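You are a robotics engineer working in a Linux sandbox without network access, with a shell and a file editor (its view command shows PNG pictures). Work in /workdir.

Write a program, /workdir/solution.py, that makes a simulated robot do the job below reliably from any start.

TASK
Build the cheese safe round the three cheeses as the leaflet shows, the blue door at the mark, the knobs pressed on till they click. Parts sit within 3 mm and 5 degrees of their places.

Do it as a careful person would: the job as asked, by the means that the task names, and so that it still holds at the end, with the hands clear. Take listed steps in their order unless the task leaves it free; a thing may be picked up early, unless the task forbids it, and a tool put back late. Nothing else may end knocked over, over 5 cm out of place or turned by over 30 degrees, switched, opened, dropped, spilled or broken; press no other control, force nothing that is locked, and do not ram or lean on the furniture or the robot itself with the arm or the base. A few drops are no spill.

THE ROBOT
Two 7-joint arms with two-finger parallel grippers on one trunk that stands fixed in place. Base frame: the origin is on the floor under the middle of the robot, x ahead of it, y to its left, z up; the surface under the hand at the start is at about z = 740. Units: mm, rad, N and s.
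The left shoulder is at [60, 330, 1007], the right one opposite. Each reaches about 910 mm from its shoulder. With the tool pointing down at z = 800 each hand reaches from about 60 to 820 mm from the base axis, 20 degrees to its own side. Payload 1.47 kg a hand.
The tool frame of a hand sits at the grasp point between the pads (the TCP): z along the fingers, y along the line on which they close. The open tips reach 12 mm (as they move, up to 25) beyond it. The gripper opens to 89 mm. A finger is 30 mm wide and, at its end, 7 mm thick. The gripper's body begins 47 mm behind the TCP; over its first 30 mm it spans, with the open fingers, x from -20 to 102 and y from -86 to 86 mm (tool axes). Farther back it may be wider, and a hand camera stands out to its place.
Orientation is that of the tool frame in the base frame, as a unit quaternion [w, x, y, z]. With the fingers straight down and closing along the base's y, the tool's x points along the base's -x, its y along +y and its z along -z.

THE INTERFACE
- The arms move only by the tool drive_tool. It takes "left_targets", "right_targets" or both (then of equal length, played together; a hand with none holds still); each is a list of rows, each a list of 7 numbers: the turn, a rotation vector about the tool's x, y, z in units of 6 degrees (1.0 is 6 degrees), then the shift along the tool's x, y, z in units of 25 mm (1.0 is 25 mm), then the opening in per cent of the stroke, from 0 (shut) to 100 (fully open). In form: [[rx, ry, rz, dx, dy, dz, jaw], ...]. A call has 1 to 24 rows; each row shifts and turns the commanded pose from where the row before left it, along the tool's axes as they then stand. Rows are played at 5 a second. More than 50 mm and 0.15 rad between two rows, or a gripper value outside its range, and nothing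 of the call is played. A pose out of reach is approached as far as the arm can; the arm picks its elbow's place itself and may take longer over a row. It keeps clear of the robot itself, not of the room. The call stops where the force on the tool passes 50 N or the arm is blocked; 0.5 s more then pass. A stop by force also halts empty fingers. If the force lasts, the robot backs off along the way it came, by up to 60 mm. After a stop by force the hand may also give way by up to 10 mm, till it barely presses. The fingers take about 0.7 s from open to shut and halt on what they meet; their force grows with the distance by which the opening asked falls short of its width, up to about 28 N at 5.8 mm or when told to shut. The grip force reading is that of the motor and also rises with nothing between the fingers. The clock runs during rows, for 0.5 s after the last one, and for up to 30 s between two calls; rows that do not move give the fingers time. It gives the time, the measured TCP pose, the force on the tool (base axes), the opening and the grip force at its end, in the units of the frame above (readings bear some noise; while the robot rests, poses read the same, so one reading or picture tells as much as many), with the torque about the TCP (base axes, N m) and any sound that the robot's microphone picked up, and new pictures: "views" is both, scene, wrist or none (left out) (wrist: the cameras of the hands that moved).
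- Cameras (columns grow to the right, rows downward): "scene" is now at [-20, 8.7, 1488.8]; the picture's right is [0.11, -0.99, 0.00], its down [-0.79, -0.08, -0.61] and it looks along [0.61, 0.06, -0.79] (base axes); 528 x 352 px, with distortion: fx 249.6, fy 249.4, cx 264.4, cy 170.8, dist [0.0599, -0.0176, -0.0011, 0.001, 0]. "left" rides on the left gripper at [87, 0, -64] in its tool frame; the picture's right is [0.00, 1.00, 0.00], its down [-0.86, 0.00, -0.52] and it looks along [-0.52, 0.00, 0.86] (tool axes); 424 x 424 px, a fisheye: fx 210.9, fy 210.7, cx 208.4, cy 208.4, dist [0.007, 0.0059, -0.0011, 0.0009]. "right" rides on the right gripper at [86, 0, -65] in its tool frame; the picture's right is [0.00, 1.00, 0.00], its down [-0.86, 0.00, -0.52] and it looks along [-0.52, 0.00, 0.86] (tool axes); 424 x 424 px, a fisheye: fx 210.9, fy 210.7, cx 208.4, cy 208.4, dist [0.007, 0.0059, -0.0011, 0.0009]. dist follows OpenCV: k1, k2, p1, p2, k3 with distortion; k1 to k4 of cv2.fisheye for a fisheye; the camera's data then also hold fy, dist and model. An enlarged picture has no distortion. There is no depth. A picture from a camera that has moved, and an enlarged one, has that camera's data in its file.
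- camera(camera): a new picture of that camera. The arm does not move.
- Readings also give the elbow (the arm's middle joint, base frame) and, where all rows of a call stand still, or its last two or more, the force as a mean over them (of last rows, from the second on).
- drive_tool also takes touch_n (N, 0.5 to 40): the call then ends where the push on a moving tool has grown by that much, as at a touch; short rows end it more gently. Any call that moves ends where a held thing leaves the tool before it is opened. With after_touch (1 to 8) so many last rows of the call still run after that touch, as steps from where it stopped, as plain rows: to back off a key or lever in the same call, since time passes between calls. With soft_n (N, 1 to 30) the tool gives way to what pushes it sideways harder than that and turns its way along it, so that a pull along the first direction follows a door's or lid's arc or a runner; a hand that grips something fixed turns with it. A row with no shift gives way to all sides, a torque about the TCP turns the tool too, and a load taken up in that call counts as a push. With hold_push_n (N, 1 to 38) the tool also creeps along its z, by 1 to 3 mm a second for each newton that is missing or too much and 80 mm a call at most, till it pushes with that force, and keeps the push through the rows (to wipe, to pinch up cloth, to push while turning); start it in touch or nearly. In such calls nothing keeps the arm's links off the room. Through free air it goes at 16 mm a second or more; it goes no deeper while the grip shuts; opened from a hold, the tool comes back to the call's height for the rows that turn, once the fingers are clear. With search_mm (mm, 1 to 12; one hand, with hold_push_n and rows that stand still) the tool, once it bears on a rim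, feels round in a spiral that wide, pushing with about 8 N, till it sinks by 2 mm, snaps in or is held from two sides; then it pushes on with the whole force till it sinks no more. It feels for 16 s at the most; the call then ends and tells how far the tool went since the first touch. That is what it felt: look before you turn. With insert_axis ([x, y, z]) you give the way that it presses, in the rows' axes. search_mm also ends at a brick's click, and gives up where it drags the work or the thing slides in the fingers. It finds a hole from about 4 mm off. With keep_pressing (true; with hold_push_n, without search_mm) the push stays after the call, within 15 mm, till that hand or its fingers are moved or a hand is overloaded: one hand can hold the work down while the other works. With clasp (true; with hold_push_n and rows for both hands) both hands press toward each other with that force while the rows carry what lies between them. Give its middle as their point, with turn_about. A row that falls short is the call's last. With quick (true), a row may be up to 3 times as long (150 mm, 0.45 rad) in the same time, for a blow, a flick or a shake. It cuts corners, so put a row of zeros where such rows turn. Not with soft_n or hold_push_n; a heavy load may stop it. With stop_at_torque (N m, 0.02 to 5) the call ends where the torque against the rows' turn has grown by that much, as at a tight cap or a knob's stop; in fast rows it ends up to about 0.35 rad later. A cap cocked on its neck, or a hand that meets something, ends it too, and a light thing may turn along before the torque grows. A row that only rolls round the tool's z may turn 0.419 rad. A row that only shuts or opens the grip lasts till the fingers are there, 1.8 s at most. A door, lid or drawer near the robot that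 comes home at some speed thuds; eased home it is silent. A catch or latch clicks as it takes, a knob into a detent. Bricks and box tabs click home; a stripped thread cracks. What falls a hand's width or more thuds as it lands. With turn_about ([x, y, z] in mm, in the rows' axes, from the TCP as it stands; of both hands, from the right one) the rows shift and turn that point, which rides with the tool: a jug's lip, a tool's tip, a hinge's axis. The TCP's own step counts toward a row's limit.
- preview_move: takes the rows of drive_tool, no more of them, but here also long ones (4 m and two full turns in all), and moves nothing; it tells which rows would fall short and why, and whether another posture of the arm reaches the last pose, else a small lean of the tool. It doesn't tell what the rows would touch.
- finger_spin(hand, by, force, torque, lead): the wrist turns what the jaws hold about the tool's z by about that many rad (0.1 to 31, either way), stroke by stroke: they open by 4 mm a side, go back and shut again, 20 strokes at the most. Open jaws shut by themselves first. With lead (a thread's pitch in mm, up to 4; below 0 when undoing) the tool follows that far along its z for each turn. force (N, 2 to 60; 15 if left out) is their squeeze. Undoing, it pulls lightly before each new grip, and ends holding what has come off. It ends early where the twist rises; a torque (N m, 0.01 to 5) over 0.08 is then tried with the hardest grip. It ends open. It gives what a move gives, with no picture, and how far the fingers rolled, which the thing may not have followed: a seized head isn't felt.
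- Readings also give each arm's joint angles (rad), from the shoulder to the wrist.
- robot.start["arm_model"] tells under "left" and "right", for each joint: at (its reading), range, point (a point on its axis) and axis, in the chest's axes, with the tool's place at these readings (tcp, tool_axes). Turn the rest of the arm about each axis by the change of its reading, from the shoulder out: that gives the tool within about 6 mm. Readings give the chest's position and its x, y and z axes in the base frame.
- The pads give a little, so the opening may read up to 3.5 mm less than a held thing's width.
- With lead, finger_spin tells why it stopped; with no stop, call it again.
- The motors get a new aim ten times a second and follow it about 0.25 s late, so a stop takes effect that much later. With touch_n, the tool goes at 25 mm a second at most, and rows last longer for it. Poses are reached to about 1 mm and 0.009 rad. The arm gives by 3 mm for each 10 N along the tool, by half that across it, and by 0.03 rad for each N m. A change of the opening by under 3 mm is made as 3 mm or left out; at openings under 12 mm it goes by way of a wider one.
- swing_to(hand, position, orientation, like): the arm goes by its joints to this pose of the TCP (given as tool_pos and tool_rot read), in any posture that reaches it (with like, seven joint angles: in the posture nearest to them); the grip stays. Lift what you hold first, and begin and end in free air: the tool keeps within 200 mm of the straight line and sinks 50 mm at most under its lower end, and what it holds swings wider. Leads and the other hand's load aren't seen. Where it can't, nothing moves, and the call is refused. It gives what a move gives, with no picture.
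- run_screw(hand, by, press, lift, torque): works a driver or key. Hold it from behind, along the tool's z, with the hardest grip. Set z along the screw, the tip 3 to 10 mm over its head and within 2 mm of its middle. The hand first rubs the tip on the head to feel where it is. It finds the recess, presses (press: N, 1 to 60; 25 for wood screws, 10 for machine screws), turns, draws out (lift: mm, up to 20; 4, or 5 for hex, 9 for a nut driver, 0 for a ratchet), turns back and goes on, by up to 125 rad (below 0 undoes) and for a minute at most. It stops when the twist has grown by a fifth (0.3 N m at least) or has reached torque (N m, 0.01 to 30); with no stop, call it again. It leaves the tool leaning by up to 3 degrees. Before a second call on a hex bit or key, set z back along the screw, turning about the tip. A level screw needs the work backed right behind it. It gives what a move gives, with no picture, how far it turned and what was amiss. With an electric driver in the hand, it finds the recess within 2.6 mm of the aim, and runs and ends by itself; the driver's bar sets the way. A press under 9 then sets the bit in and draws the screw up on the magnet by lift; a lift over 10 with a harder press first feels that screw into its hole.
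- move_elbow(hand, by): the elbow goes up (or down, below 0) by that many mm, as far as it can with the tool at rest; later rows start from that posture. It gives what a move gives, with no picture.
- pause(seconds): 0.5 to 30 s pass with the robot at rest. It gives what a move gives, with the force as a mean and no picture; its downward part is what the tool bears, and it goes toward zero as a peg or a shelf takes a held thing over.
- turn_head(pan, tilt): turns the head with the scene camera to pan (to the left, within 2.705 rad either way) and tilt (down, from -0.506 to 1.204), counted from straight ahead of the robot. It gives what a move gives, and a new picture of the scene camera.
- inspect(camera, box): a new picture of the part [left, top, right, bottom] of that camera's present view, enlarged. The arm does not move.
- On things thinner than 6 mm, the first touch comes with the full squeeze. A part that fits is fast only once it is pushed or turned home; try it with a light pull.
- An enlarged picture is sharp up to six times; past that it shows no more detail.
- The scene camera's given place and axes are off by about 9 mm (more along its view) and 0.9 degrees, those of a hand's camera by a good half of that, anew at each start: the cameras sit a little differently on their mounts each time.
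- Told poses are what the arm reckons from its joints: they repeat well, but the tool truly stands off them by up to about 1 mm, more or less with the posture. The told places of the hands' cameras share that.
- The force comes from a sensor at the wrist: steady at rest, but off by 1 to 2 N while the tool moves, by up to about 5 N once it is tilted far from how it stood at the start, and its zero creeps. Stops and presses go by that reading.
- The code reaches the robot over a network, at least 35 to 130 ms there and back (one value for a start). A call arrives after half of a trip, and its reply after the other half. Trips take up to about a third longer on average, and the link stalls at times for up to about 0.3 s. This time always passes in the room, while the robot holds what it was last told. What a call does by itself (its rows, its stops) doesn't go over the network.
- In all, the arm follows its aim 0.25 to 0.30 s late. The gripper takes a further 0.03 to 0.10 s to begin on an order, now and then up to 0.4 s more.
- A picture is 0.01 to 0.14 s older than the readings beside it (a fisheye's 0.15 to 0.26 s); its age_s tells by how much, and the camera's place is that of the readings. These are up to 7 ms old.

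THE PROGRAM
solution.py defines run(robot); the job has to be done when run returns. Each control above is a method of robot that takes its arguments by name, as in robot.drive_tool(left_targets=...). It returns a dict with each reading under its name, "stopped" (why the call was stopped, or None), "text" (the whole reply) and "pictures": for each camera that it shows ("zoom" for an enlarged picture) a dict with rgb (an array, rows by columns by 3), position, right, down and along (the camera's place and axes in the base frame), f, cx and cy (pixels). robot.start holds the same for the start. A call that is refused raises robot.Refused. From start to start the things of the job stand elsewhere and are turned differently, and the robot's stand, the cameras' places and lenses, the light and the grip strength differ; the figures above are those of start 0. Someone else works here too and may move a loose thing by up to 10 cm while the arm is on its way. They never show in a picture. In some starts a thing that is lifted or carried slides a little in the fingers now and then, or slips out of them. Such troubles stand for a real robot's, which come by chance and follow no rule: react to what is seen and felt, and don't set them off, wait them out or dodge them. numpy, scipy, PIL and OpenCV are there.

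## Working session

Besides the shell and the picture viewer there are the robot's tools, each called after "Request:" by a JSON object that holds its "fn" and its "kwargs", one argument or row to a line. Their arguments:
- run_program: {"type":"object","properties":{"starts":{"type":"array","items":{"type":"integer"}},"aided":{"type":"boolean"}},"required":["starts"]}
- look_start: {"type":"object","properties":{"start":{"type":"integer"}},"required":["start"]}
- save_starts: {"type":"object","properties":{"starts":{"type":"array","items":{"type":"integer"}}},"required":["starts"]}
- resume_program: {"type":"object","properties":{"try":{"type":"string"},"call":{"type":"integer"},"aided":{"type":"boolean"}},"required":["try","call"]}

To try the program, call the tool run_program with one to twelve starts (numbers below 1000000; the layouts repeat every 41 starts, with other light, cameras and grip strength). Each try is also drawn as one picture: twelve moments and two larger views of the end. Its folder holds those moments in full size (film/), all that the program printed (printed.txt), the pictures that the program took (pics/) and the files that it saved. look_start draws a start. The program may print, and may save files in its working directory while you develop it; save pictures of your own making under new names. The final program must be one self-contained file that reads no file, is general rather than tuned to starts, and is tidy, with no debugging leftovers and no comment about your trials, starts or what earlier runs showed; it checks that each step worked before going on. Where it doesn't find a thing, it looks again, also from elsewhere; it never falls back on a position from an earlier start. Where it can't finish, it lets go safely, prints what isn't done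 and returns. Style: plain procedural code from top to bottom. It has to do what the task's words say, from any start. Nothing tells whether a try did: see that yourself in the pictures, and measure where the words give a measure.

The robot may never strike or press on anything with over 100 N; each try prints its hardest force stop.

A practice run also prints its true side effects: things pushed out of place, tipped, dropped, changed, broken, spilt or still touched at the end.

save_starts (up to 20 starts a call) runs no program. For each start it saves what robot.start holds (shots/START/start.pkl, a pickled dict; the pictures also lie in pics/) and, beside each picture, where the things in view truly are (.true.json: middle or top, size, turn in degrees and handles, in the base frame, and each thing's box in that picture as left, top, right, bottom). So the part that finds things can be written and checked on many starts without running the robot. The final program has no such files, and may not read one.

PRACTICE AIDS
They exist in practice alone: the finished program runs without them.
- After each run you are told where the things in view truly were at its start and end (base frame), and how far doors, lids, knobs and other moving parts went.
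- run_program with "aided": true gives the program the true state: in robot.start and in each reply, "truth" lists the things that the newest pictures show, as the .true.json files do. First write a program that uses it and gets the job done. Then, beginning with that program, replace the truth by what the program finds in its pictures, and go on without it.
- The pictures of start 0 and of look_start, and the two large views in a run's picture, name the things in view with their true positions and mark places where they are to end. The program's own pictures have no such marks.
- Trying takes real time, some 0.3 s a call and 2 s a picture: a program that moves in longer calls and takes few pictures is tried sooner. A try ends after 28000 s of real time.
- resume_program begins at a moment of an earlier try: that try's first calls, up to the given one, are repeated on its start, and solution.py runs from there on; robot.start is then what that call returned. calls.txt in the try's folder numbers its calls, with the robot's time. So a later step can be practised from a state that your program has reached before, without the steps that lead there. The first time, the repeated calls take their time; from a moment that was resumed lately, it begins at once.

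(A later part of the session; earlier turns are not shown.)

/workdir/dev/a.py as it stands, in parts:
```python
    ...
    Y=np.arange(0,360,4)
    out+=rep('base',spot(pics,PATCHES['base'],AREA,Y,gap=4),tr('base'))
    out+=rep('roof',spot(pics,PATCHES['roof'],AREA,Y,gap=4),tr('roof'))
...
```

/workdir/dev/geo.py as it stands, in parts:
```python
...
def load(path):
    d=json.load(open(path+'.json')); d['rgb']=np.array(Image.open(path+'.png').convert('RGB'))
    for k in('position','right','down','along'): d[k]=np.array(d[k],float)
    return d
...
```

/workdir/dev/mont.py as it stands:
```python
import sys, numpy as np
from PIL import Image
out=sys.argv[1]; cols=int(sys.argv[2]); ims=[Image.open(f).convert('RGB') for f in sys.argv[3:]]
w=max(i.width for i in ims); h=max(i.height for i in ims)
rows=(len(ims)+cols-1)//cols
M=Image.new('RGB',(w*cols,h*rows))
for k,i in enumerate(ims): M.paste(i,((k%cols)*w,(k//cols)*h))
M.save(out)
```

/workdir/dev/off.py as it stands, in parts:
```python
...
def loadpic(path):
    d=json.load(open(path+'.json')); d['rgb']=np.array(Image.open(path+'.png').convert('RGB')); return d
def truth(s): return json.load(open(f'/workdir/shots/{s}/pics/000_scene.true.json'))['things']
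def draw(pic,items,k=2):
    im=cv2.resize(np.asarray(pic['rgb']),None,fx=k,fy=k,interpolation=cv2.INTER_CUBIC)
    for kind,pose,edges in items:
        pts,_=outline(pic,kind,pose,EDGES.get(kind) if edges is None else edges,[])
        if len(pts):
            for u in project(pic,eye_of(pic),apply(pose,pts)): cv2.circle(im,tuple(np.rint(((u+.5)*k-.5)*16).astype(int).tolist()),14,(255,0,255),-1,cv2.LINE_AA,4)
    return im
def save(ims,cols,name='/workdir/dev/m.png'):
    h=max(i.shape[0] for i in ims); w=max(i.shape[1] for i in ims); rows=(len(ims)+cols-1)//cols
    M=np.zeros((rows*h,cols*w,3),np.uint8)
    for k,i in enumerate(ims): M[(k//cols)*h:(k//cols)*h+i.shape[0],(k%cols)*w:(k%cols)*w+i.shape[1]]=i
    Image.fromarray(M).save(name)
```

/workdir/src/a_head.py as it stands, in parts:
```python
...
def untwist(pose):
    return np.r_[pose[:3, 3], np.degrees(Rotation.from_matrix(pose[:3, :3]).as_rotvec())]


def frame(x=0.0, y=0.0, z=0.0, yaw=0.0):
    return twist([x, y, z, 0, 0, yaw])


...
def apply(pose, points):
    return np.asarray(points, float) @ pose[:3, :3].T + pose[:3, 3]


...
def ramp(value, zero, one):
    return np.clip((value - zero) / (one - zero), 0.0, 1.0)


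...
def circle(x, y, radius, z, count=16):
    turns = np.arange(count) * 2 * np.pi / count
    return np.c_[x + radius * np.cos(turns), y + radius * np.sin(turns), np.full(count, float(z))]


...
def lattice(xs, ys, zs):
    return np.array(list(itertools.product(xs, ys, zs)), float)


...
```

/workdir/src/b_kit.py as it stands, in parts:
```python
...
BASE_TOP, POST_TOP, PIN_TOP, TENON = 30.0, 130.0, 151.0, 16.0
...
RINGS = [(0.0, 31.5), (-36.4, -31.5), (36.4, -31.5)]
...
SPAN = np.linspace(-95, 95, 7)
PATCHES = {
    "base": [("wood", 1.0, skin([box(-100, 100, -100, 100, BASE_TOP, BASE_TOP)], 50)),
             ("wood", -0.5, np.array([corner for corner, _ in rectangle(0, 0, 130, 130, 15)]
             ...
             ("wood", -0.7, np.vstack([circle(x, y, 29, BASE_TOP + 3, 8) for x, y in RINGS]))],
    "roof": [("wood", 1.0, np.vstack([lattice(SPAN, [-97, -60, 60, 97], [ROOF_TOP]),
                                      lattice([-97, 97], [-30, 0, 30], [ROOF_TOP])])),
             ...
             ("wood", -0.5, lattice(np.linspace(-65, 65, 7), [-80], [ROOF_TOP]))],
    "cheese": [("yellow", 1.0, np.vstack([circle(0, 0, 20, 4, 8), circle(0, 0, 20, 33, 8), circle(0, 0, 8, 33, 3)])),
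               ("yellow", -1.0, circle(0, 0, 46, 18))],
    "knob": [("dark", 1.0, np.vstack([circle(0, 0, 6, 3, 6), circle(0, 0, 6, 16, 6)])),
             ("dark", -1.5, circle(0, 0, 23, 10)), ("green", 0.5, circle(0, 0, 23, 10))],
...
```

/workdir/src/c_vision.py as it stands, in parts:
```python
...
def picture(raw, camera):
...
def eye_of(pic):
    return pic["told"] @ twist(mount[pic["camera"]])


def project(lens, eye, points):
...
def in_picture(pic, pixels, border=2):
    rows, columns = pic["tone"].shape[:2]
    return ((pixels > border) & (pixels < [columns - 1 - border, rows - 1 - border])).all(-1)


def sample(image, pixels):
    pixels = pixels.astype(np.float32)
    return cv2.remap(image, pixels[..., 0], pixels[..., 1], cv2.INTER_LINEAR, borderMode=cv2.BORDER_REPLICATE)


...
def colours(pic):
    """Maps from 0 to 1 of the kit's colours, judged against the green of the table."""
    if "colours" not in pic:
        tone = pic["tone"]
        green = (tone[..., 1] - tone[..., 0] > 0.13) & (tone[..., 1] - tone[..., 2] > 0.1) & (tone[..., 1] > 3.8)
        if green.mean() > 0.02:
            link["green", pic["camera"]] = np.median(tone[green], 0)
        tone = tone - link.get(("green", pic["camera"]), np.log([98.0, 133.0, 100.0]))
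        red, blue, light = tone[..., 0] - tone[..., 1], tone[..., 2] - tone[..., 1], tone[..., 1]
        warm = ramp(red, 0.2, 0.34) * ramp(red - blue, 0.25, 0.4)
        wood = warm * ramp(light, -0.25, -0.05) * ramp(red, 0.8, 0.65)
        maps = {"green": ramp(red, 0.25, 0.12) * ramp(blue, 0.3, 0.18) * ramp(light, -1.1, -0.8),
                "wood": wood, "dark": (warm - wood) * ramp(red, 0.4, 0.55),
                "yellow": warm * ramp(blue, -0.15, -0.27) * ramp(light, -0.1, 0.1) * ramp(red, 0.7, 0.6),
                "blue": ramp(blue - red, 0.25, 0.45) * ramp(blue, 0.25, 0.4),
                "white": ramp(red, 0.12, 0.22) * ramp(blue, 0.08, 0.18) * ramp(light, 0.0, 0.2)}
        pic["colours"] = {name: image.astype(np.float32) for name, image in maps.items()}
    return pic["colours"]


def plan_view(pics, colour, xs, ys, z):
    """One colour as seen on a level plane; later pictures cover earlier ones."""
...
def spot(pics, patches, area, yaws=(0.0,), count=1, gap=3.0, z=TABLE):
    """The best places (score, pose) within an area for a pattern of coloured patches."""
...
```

View /workdir/dev/m.png

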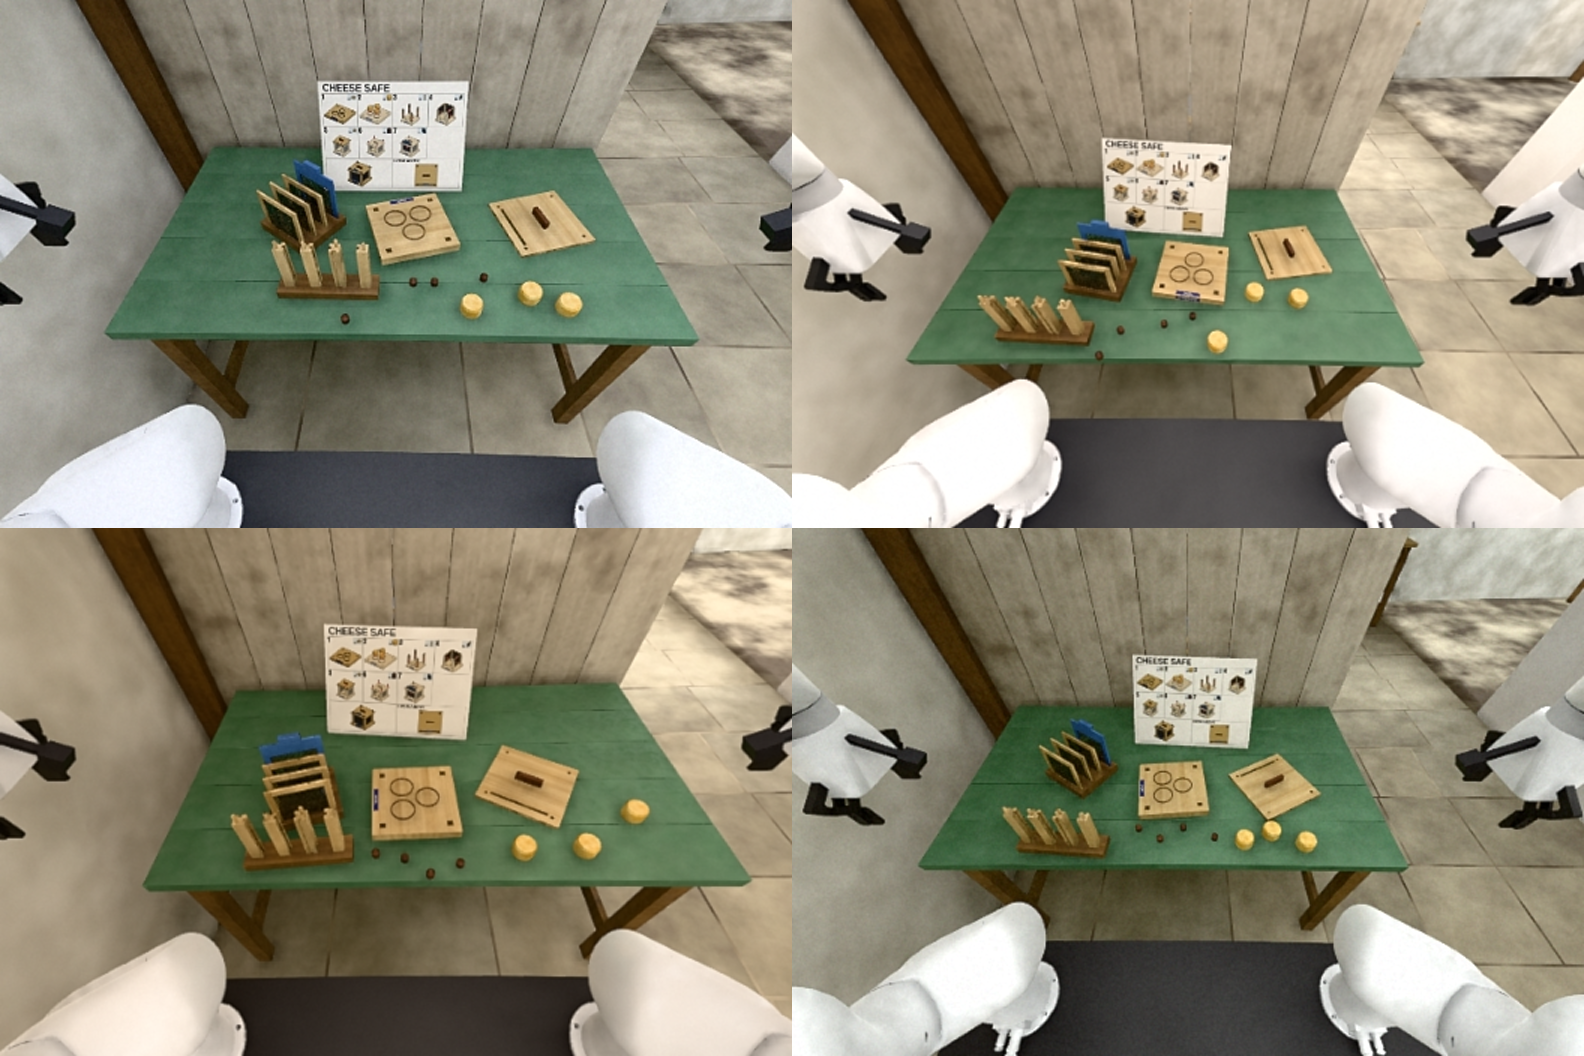

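```bash
cd /workdir; ls runs/003_start0/pics runs/008_start1/pics | tr '\n' ' '; cat > dev/b.py <<'EOF'
exec(open('/workdir/dev/off.py').read())
for s in range(12):
    pics=[picture(p,'scene') for p in pickle.load(open(f'runs/009_start{s}/survey.pkl','rb'))]
    T=truth(s)
    Y=np.arange(0,360,4)
    for p in pics: colours(p)
    def tone_at(P):
        for p in pics[1:]:
            u=project(p,eye_of(p),P)
            if in_picture(p,u,3).all():
                t=p['tone']; g=(t[..., 1] - t[..., 0] > 0.13) & (t[..., 1] - t[..., 2] > 0.1) & (t[..., 1] > 3.8)
                G=np.median(t[g],0); v=sample(t,u[None])[0]-G
                return np.c_[v[:,0]-v[:,1],v[:,2]-v[:,1],v[:,1]],np.exp(G)
        return None,None
    (sc,R),=spot(pics,PATCHES['roof'],(250,900,-650,620),Y,gap=4)
    w,G=tone_at(apply(R,lattice([-30,0,30],[-50,50],[10])))
    tr=[frame(*x['centre'][:2],740,x['yaw']) for x in T if 'roof' in x['name']][0]
    d=R[:3,3]-tr[:3,3]
    c=[np.array(x['centre'])+d for x in T if 'round' in x['name']]
    out=f'{s} G{G} wood {None if w is None else np.median(w,0)}'
    for x in c[:2]:
        v,G=tone_at(x+np.array([[0,0,18.],[-20,0,0]])); out+=f' ch {None if v is None else v.ravel()}'
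    print(out)
EOF
python dev/b.py
```

```text
runs/003_start0/pics: 000_left.json 000_left.png 000_right.json 000_right.png 000_scene.json 000_scene.png 001_right.json 001_right.png 003_right.json 003_right.png 004_zoom.json 004_zoom.png 005_zoom.json 005_zoom.png 006_zoom.json 006_zoom.png 007_zoom.json 007_zoom.png 008_zoom.json 008_zoom.png 012_right.json 012_right.png 013_zoom.json 013_zoom.png 015_right.json 015_right.png 016_zoom.json 016_zoom.png 020_left.json 020_left.png 021_zoom.json 021_zoom.png 022_zoom.json 022_zoom.png 023_zoom.json 023_zoom.png 026_left.json 026_left.png 027_zoom.json 027_zoom.png  runs/008_start1/pics: 000_left.json 000_left.png 000_right.json 000_right.png 000_scene.json 000_scene.png 004_zoom.json 004_zoom.png 007_zoom.json 007_zoom.png 009_left.json 009_left.png 010_zoom.json 010_zoom.png 016_zoom.json 016_zoom.png 019_zoom.json 019_zoom.png 029_zoom.json 029_zoom.png 033_zoom.json 033_zoom.png 035_left.json 035_left.png 036_zoom.json 036_zoom.png 041_zoom.json 041_zoom.png 045_zoom.json 045_zoom.png 054_zoom.json 054_zoom.png 058_zoom.json 058_zoom.png 060_left.json 060_left.png 061_zoom.json 061_zoom.png 066_zoom.json 066_zoom.png 069_zoom.json 069_zoom.png 0 G[ 99.92 136.6  111.95] wood [ 0.46 -0.1   0.33] ch [ 0.44 -0.15  0.41  0.49 -0.35  0.34] ch [ 0.46 -0.2   0.38  0.41 -0.13  0.44]
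1 G[ 91.93 116.69  79.23] wood [ 0.49 -0.07  0.38] ch [ 0.45 -0.15  0.47  0.45 -0.48  0.13] ch [ 0.46 -0.16  0.47  0.44 -0.43  0.2 ]
2 G[ 83.67 120.95  88.66] wood [ 0.5  -0.08  0.39] ch [ 0.42 -0.11  0.4   0.45 -0.37  0.18] ch [ 0.44 -0.13  0.38  0.43 -0.36  0.15]
3 GNone wood None ch [ 0.39 -0.19  0.41  0.45 -0.39  0.18] ch [ 0.37 -0.17  0.43  0.43 -0.44  0.14]
4 G[ 91.07 125.89  91.07] wood [ 0.49 -0.07  0.43] ch [ 0.44 -0.17  0.41  0.43 -0.29  0.21] ch [ 0.42 -0.14  0.43  0.44 -0.38  0.2 ]
5 GNone wood None ch [ 0.49 -0.23  0.53  0.5  -0.41  0.42] ch [ 0.47 -0.25  0.39  0.47 -0.5   0.14]
6 GNone wood None ch [ 0.43 -0.11  0.37  0.45 -0.33  0.27] ch [ 0.42 -0.12  0.38  0.48 -0.44  0.17]
7 GNone wood None ch [ 0.48 -0.19  0.52  0.48 -0.29  0.31] ch [ 0.48 -0.2   0.51  0.51 -0.54  0.16]
8 GNone wood None ch [ 0.52 -0.35  0.48  0.46 -0.37  0.22] ch [ 0.44 -0.21  0.56  0.48 -0.46  0.18]
9 GNone wood None ch [ 0.46 -0.16  0.42  0.52 -0.45  0.27] ch [ 0.5  -0.33  0.35  0.52 -0.66  0.04]
10 G[101.74 146.23 114.5 ] wood [ 0.47 -0.11  0.29] ch [ 0.47 -0.18  0.43  0.47 -0.38  0.15] ch [ 0.5  -0.29  0.35  0.46 -0.43  0.07]
11 GNone wood None ch [ 0.5  -0.27  0.5   0.46 -0.35  0.27] ch [ 0.5  -0.26  0.5   0.47 -0.33  0.35]
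```

```bash
cd /workdir; P=runs/003_start0/pics; python dev/mont.py dev/m.png 4 $P/013_zoom.png $P/015*.png $P/016*.png $P/021*.png $P/022*.png $P/023*.png $P/027*.png $P/012*.png
```

```text
(no output)
```

View /workdir/dev/m.png

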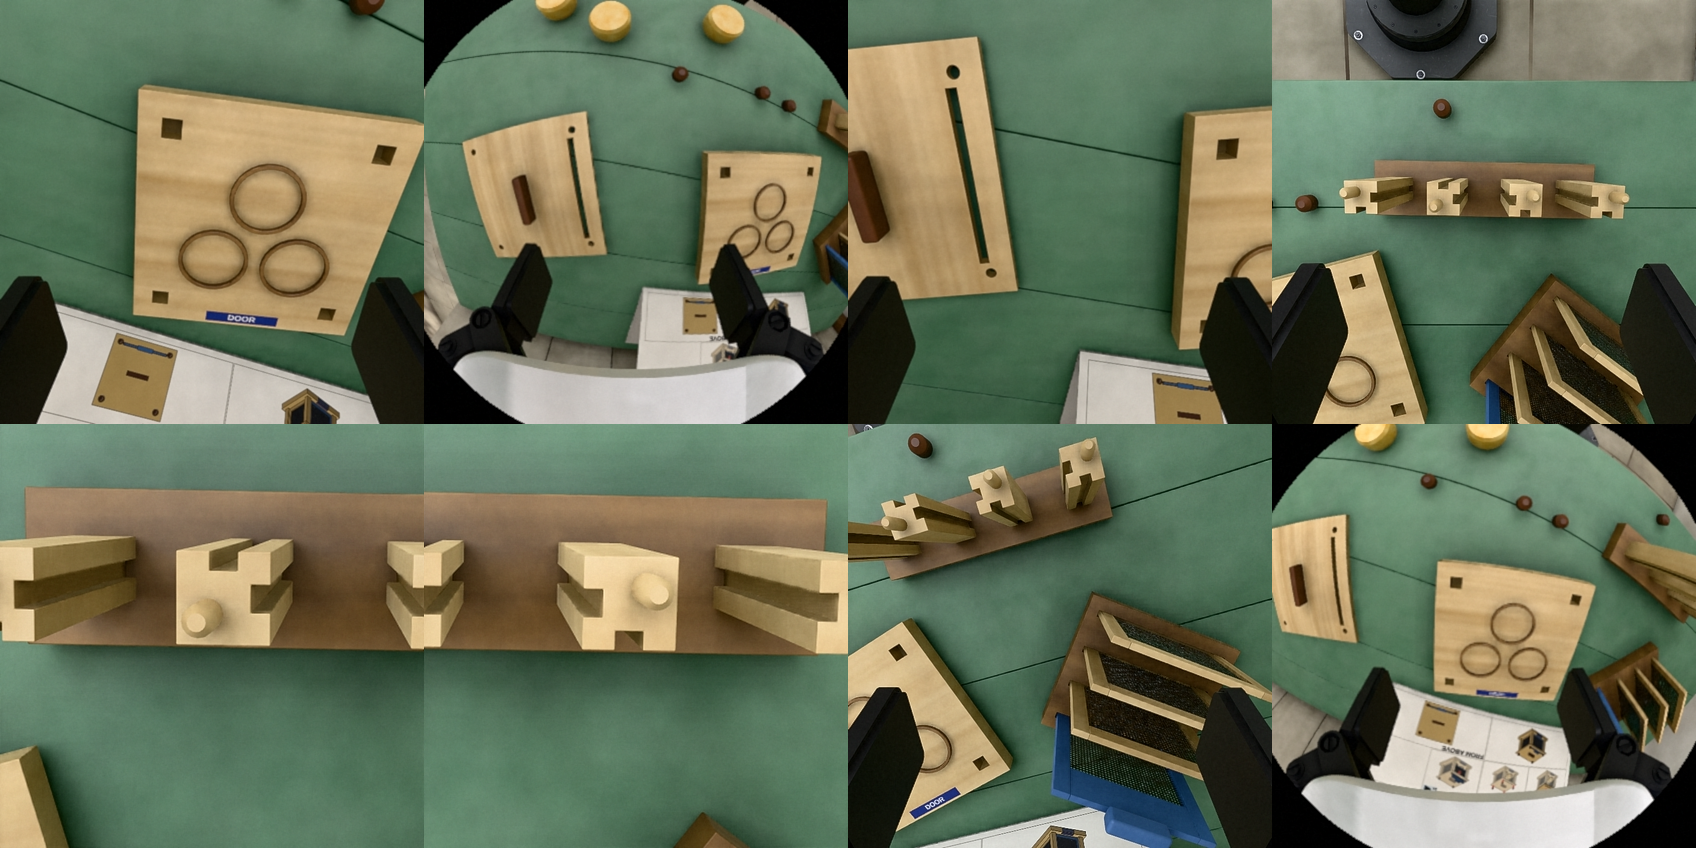

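```bash
cd /workdir; grep -n inspect runs/003_start0/calls.txt | cut -c1-200; for n in 004 013 022 023; do cat runs/003_start0/pics/${n}_zoom.json; echo; done; cat runs/003_start0/pics/020_left.json; echo; P=runs/008_start1/pics; python dev/mont.py dev/m.png 4 $P/004_zoom.png $P/007_zoom.png $P/010_zoom.png $P/029_zoom.png $P/033_zoom.png $P/036_zoom.png $P/058_zoom.png $P/061_zoom.png
```

```text
4:4 4.2 s inspect
5:5 4.4 s inspect
6:6 4.5 s inspect
7:7 4.7 s inspect
8:8 4.8 s inspect
12:12 9.8 s inspect
15:15 11.7 s inspect
19:19 19.6 s inspect
20:20 19.8 s inspect
21:21 19.9 s inspect
24:24 22.1 s inspect
{"position": [697.2, -83.7, 963.9], "right": [-0.2586, 0.9659, -0.0047], "down": [0.3877, 0.1083, 0.9154], "along": [0.8847, 0.2349, -0.4026], "f": 350.3, "cx": 212.8, "cy": 212.8, "age_s": 0.214}
{"position": [588.8, -107.1, 1028.6], "right": [-0.3737, 0.9275, -0.0068], "down": [0.824, 0.3353, 0.4568], "along": [0.4259, 0.1651, -0.8895], "f": 350.3, "cx": 212.8, "cy": 212.8, "age_s": 0.219}
{"position": [491.4, 185.6, 1149.3], "right": [0.0, 1.0, -0.0004], "down": [0.9944, -0.0001, 0.106], "along": [0.106, -0.0004, -0.9944], "f": 1004.3, "cx": 340.3, "cy": 214.0, "age_s": 0.194}
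{"position": [491.4, 185.7, 1149.3], "right": [-0.0003, 1.0, -0.0006], "down": [0.9944, 0.0003, 0.1062], "along": [0.1062, -0.0006, -0.9944], "f": 1004.3, "cx": 87.6, "cy": 214.0, "age_s": 0.227}
{"position": [491.6, 186.0, 1148.8], "right": [-0.0009, 1.0, -0.0027], "down": [0.9943, 0.0011, 0.1072], "along": [0.1072, -0.0026, -0.9943], "f": 210.9, "cx": 208.4, "cy": 208.4, "fy": 210.7, "dist": [0.007, 0.0059, -0.0011, 0.0009], "model": "fisheye", "age_s": 0.205}
```

View /workdir/dev/m.png

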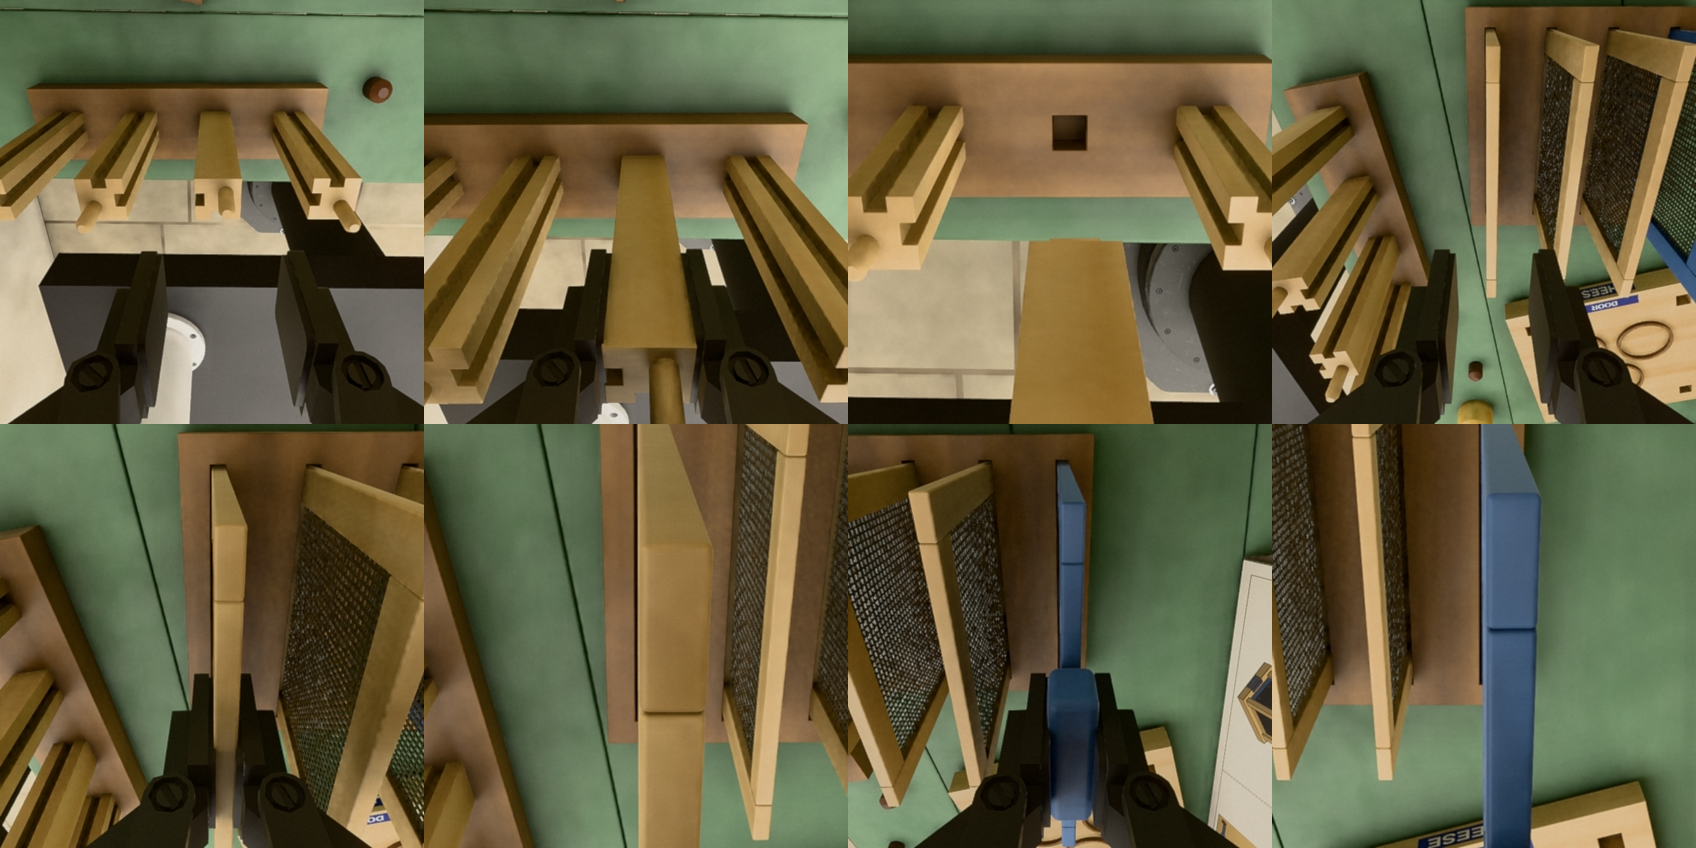

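```bash
cd /workdir; cat > dev/b.py <<'EOF'
exec(open('/workdir/dev/off.py').read())
ims=[]
for s in (3,0,6):
    pics=[picture(p,'scene') for p in pickle.load(open(f'runs/009_start{s}/survey.pkl','rb'))]
    xs=np.arange(900,300,-2.); ys=np.arange(450,-500,-2.)
    L=lambda c:plan_view(pics,c,xs,ys,765)
    for p in pics:
        colours(p)
        for k in range(3): p['colours'][k]=p['rgb'][...,k].astype(np.float32)
    ims.append(np.dstack([L(0),L(1),L(2)]).astype(np.uint8))
    ims.append((np.dstack([L('wood'),L('yellow'),L('blue')])*255).astype(np.uint8))
    ims.append((np.dstack([L('dark'),L('green'),L('white')])*255).astype(np.uint8))
save(ims,3)
EOF
python dev/b.py
```

```text
(no output)
```

View /workdir/dev/m.png

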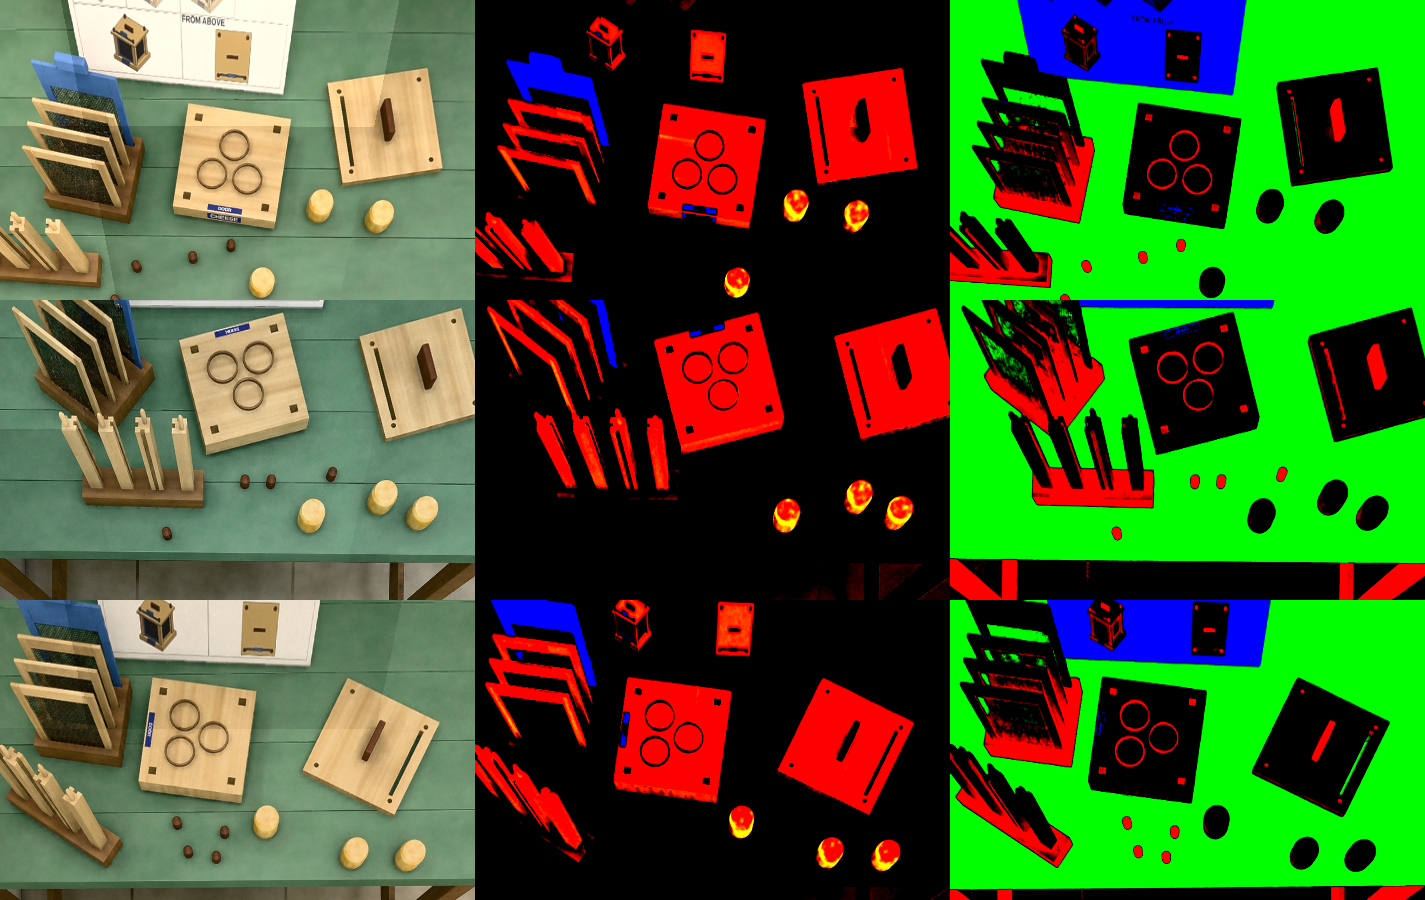

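```bash
cd /workdir; python - <<'EOF'
import re
s=open('src/b_kit.py').read()
a=s.index('    "base": [("wood", 1.0, skin'); b=s.index('    "roof": [("wood"')
s=s[:a]+'''    "base": [("wood", 1.0, np.vstack([lattice([-97, 97], SPAN, [BASE_TOP]), lattice([-50, 50], [-97, 97], [BASE_TOP])])),
             ("wood", -0.5, np.vstack([lattice([-125, 125], SPAN, [15]), lattice(SPAN, [-125, 125], [15])])),
             ("blue", 0.6, lattice([-29, -24, 24, 29], [-97], [BASE_TOP])),
             ("dark", 0.6, lattice([-82, -78, 78, 82], [-82, -78, 78, 82], [BASE_TOP])),
             ("dark", 0.4, np.vstack([circle(x, y, 29, BASE_TOP + 3, 8) for x, y in RINGS]))],
'''+s[b:]
a=s.index('    "cheese": [("yellow"'); b=s.index('    "knob": [("dark"')
s=s[:a]+'''    "cheese": [("wood", 1.0, np.vstack([circle(0, 0, 20, 8, 8), circle(0, 0, 20, 33, 8), circle(0, 0, 8, 33, 3)])),
               ("yellow", 0.3, circle(0, 0, 20, 8, 8)), ("wood", -1.5, circle(0, 0, 46, 18))],
'''+s[b:]
open('src/b_kit.py','w').write(s)
s=open('src/c_vision.py').read()
s=s.replace('ramp(blue, -0.15, -0.27)','ramp(blue, -0.12, -0.22)')
open('src/c_vision.py','w').write(s)
s=open('dev/a.py').read()
s=s.replace("AREA,Y,gap=4),tr('base')","AREA,Y,gap=3),tr('base')")
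open('dev/a.py','w').write(s)
EOF
python dev/a.py | cut -d'|' -f1,2,4
```

```text
0 | base 0.83(17,-23,-1) | ch 0.88(8,-23) 0.83(9,-26) 0.81(6,-28) 0.45(176,307) 
1 | base 0.89(15,13,0) | ch 0.89(12,15) 0.86(9,15) 0.78(7,18) 0.48(18,288) 
2 | base 0.82(6,-6,2) | ch 0.85(10,-3) 0.80(8,-1) 0.75(10,1) 0.45(469,102) 
3 | base 0.79(-1,-14,-2) | ch 0.85(2,-11) 0.84(-3,-10) 0.75(6,-14) 0.49(312,161) 
4 | base 0.83(8,-2,-2) | ch 0.85(6,-3) 0.82(8,-4) 0.78(11,-7) 0.45(101,548) 
5 | base 0.83(15,-17,2) | ch 0.88(18,-25) 0.85(16,-23) 0.83(23,-33) 0.42(448,172) 
6 | base 0.87(-3,-2,0) | ch 0.84(1,-1) 0.82(3,0) 0.80(5,-1) 0.47(442,227) 
7 | base 0.89(8,10,-1) | ch 0.89(7,9) 0.85(9,9) 0.85(10,11) 0.45(163,492) 
8 | base 0.87(6,-7,-1) | ch 0.91(10,2) 0.82(9,3) 0.81(8,1) 0.46(22,419) 
9 | base 0.87(15,-8,-1) | ch 0.93(10,-6) 0.88(10,-13) 0.85(9,-9) 0.46(130,306) 
10 | base 0.84(-13,-21,0) | ch 0.89(-1,-20) 0.83(-3,-20) 0.77(-4,-19) 0.46(321,301) 
11 | base 0.89(11,14,-1) | ch 0.92(4,12) 0.86(5,10) 0.83(5,11) 0.52(22,333) 
```

```bash
cd /workdir; cat > dev/b.py <<'EOF'
exec(open('/workdir/dev/off.py').read())
CAM=np.eye(4); CAM[:3]=np.array([[0,1,0],[-.856,0,-.517],[-.517,0,.856],[87,0,-64]]).T
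def load(p,hand,w=88):
    raw=loadpic(p); told=np.eye(4); told[:3]=np.array([raw["right"], raw["down"], raw["along"], raw["position"]], float).T
    globals()['tool']=lambda h:told@inv(CAM); globals()['opening']=lambda h:w
    return picture(raw,hand)
ims=[]
P='runs/003_start0/pics/'
def go(name,hand,kind,pose,span,slack=None,edges=None):
    pic=load(P+name,hand); t=time.time()
    Q,sh=fit([pic],kind,pose,span,slack,edges)
    print(name,kind,untwist(inv(pose)@Q),round(sh,2),round(time.time()-t,2)); ims.append(draw(pic,[(kind,Q,edges)],1.5))
go('013_zoom','right','base',frame(722,-12,740,105),[20,20,0,0,0,5],[20,20,10,2,2,5])
go('012_right','right','base',frame(722,-12,740,105),[20,20,0,0,0,5],[20,20,10,2,2,5])
go('015_right','right','roof',frame(755,-371,740,-164),[20,20,0,0,0,5],[20,20,10,2,2,5])
go('022_zoom','left','post',frame(521,156,764,89),[10,10,0,0,0,5],[20,20,10,0,0,5])
go('027_zoom','left','panel',frame(688,324,746,-127),[10,10,0,0,0,5],[20,20,10,0,0,5])
go('012_right','right','cheese',frame(502,-291,740,0),[20,20,0,0,0,0])
save(ims,3)
EOF
python dev/b.py
```

```text
013_zoom base [-1.43  7.53  2.89  0.23 -0.85 -0.05] 0.8 0.05
012_right base [-1.84  8.26  3.2   0.29 -1.46 -0.12] 0.72 0.04
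015_right roof [ 6.83  0.35  5.66  0.04  0.11 -0.14] 0.85 0.04
022_zoom post [-0.63  4.17 -0.3   0.    0.   -0.65] 0.3 0.02
027_zoom panel [10.61 -5.31 -0.24  0.    0.   -0.32] 0.72 0.01
012_right cheese [-8.43 -5.23  0.    0.    0.    0.  ] 0.94 0.01
```

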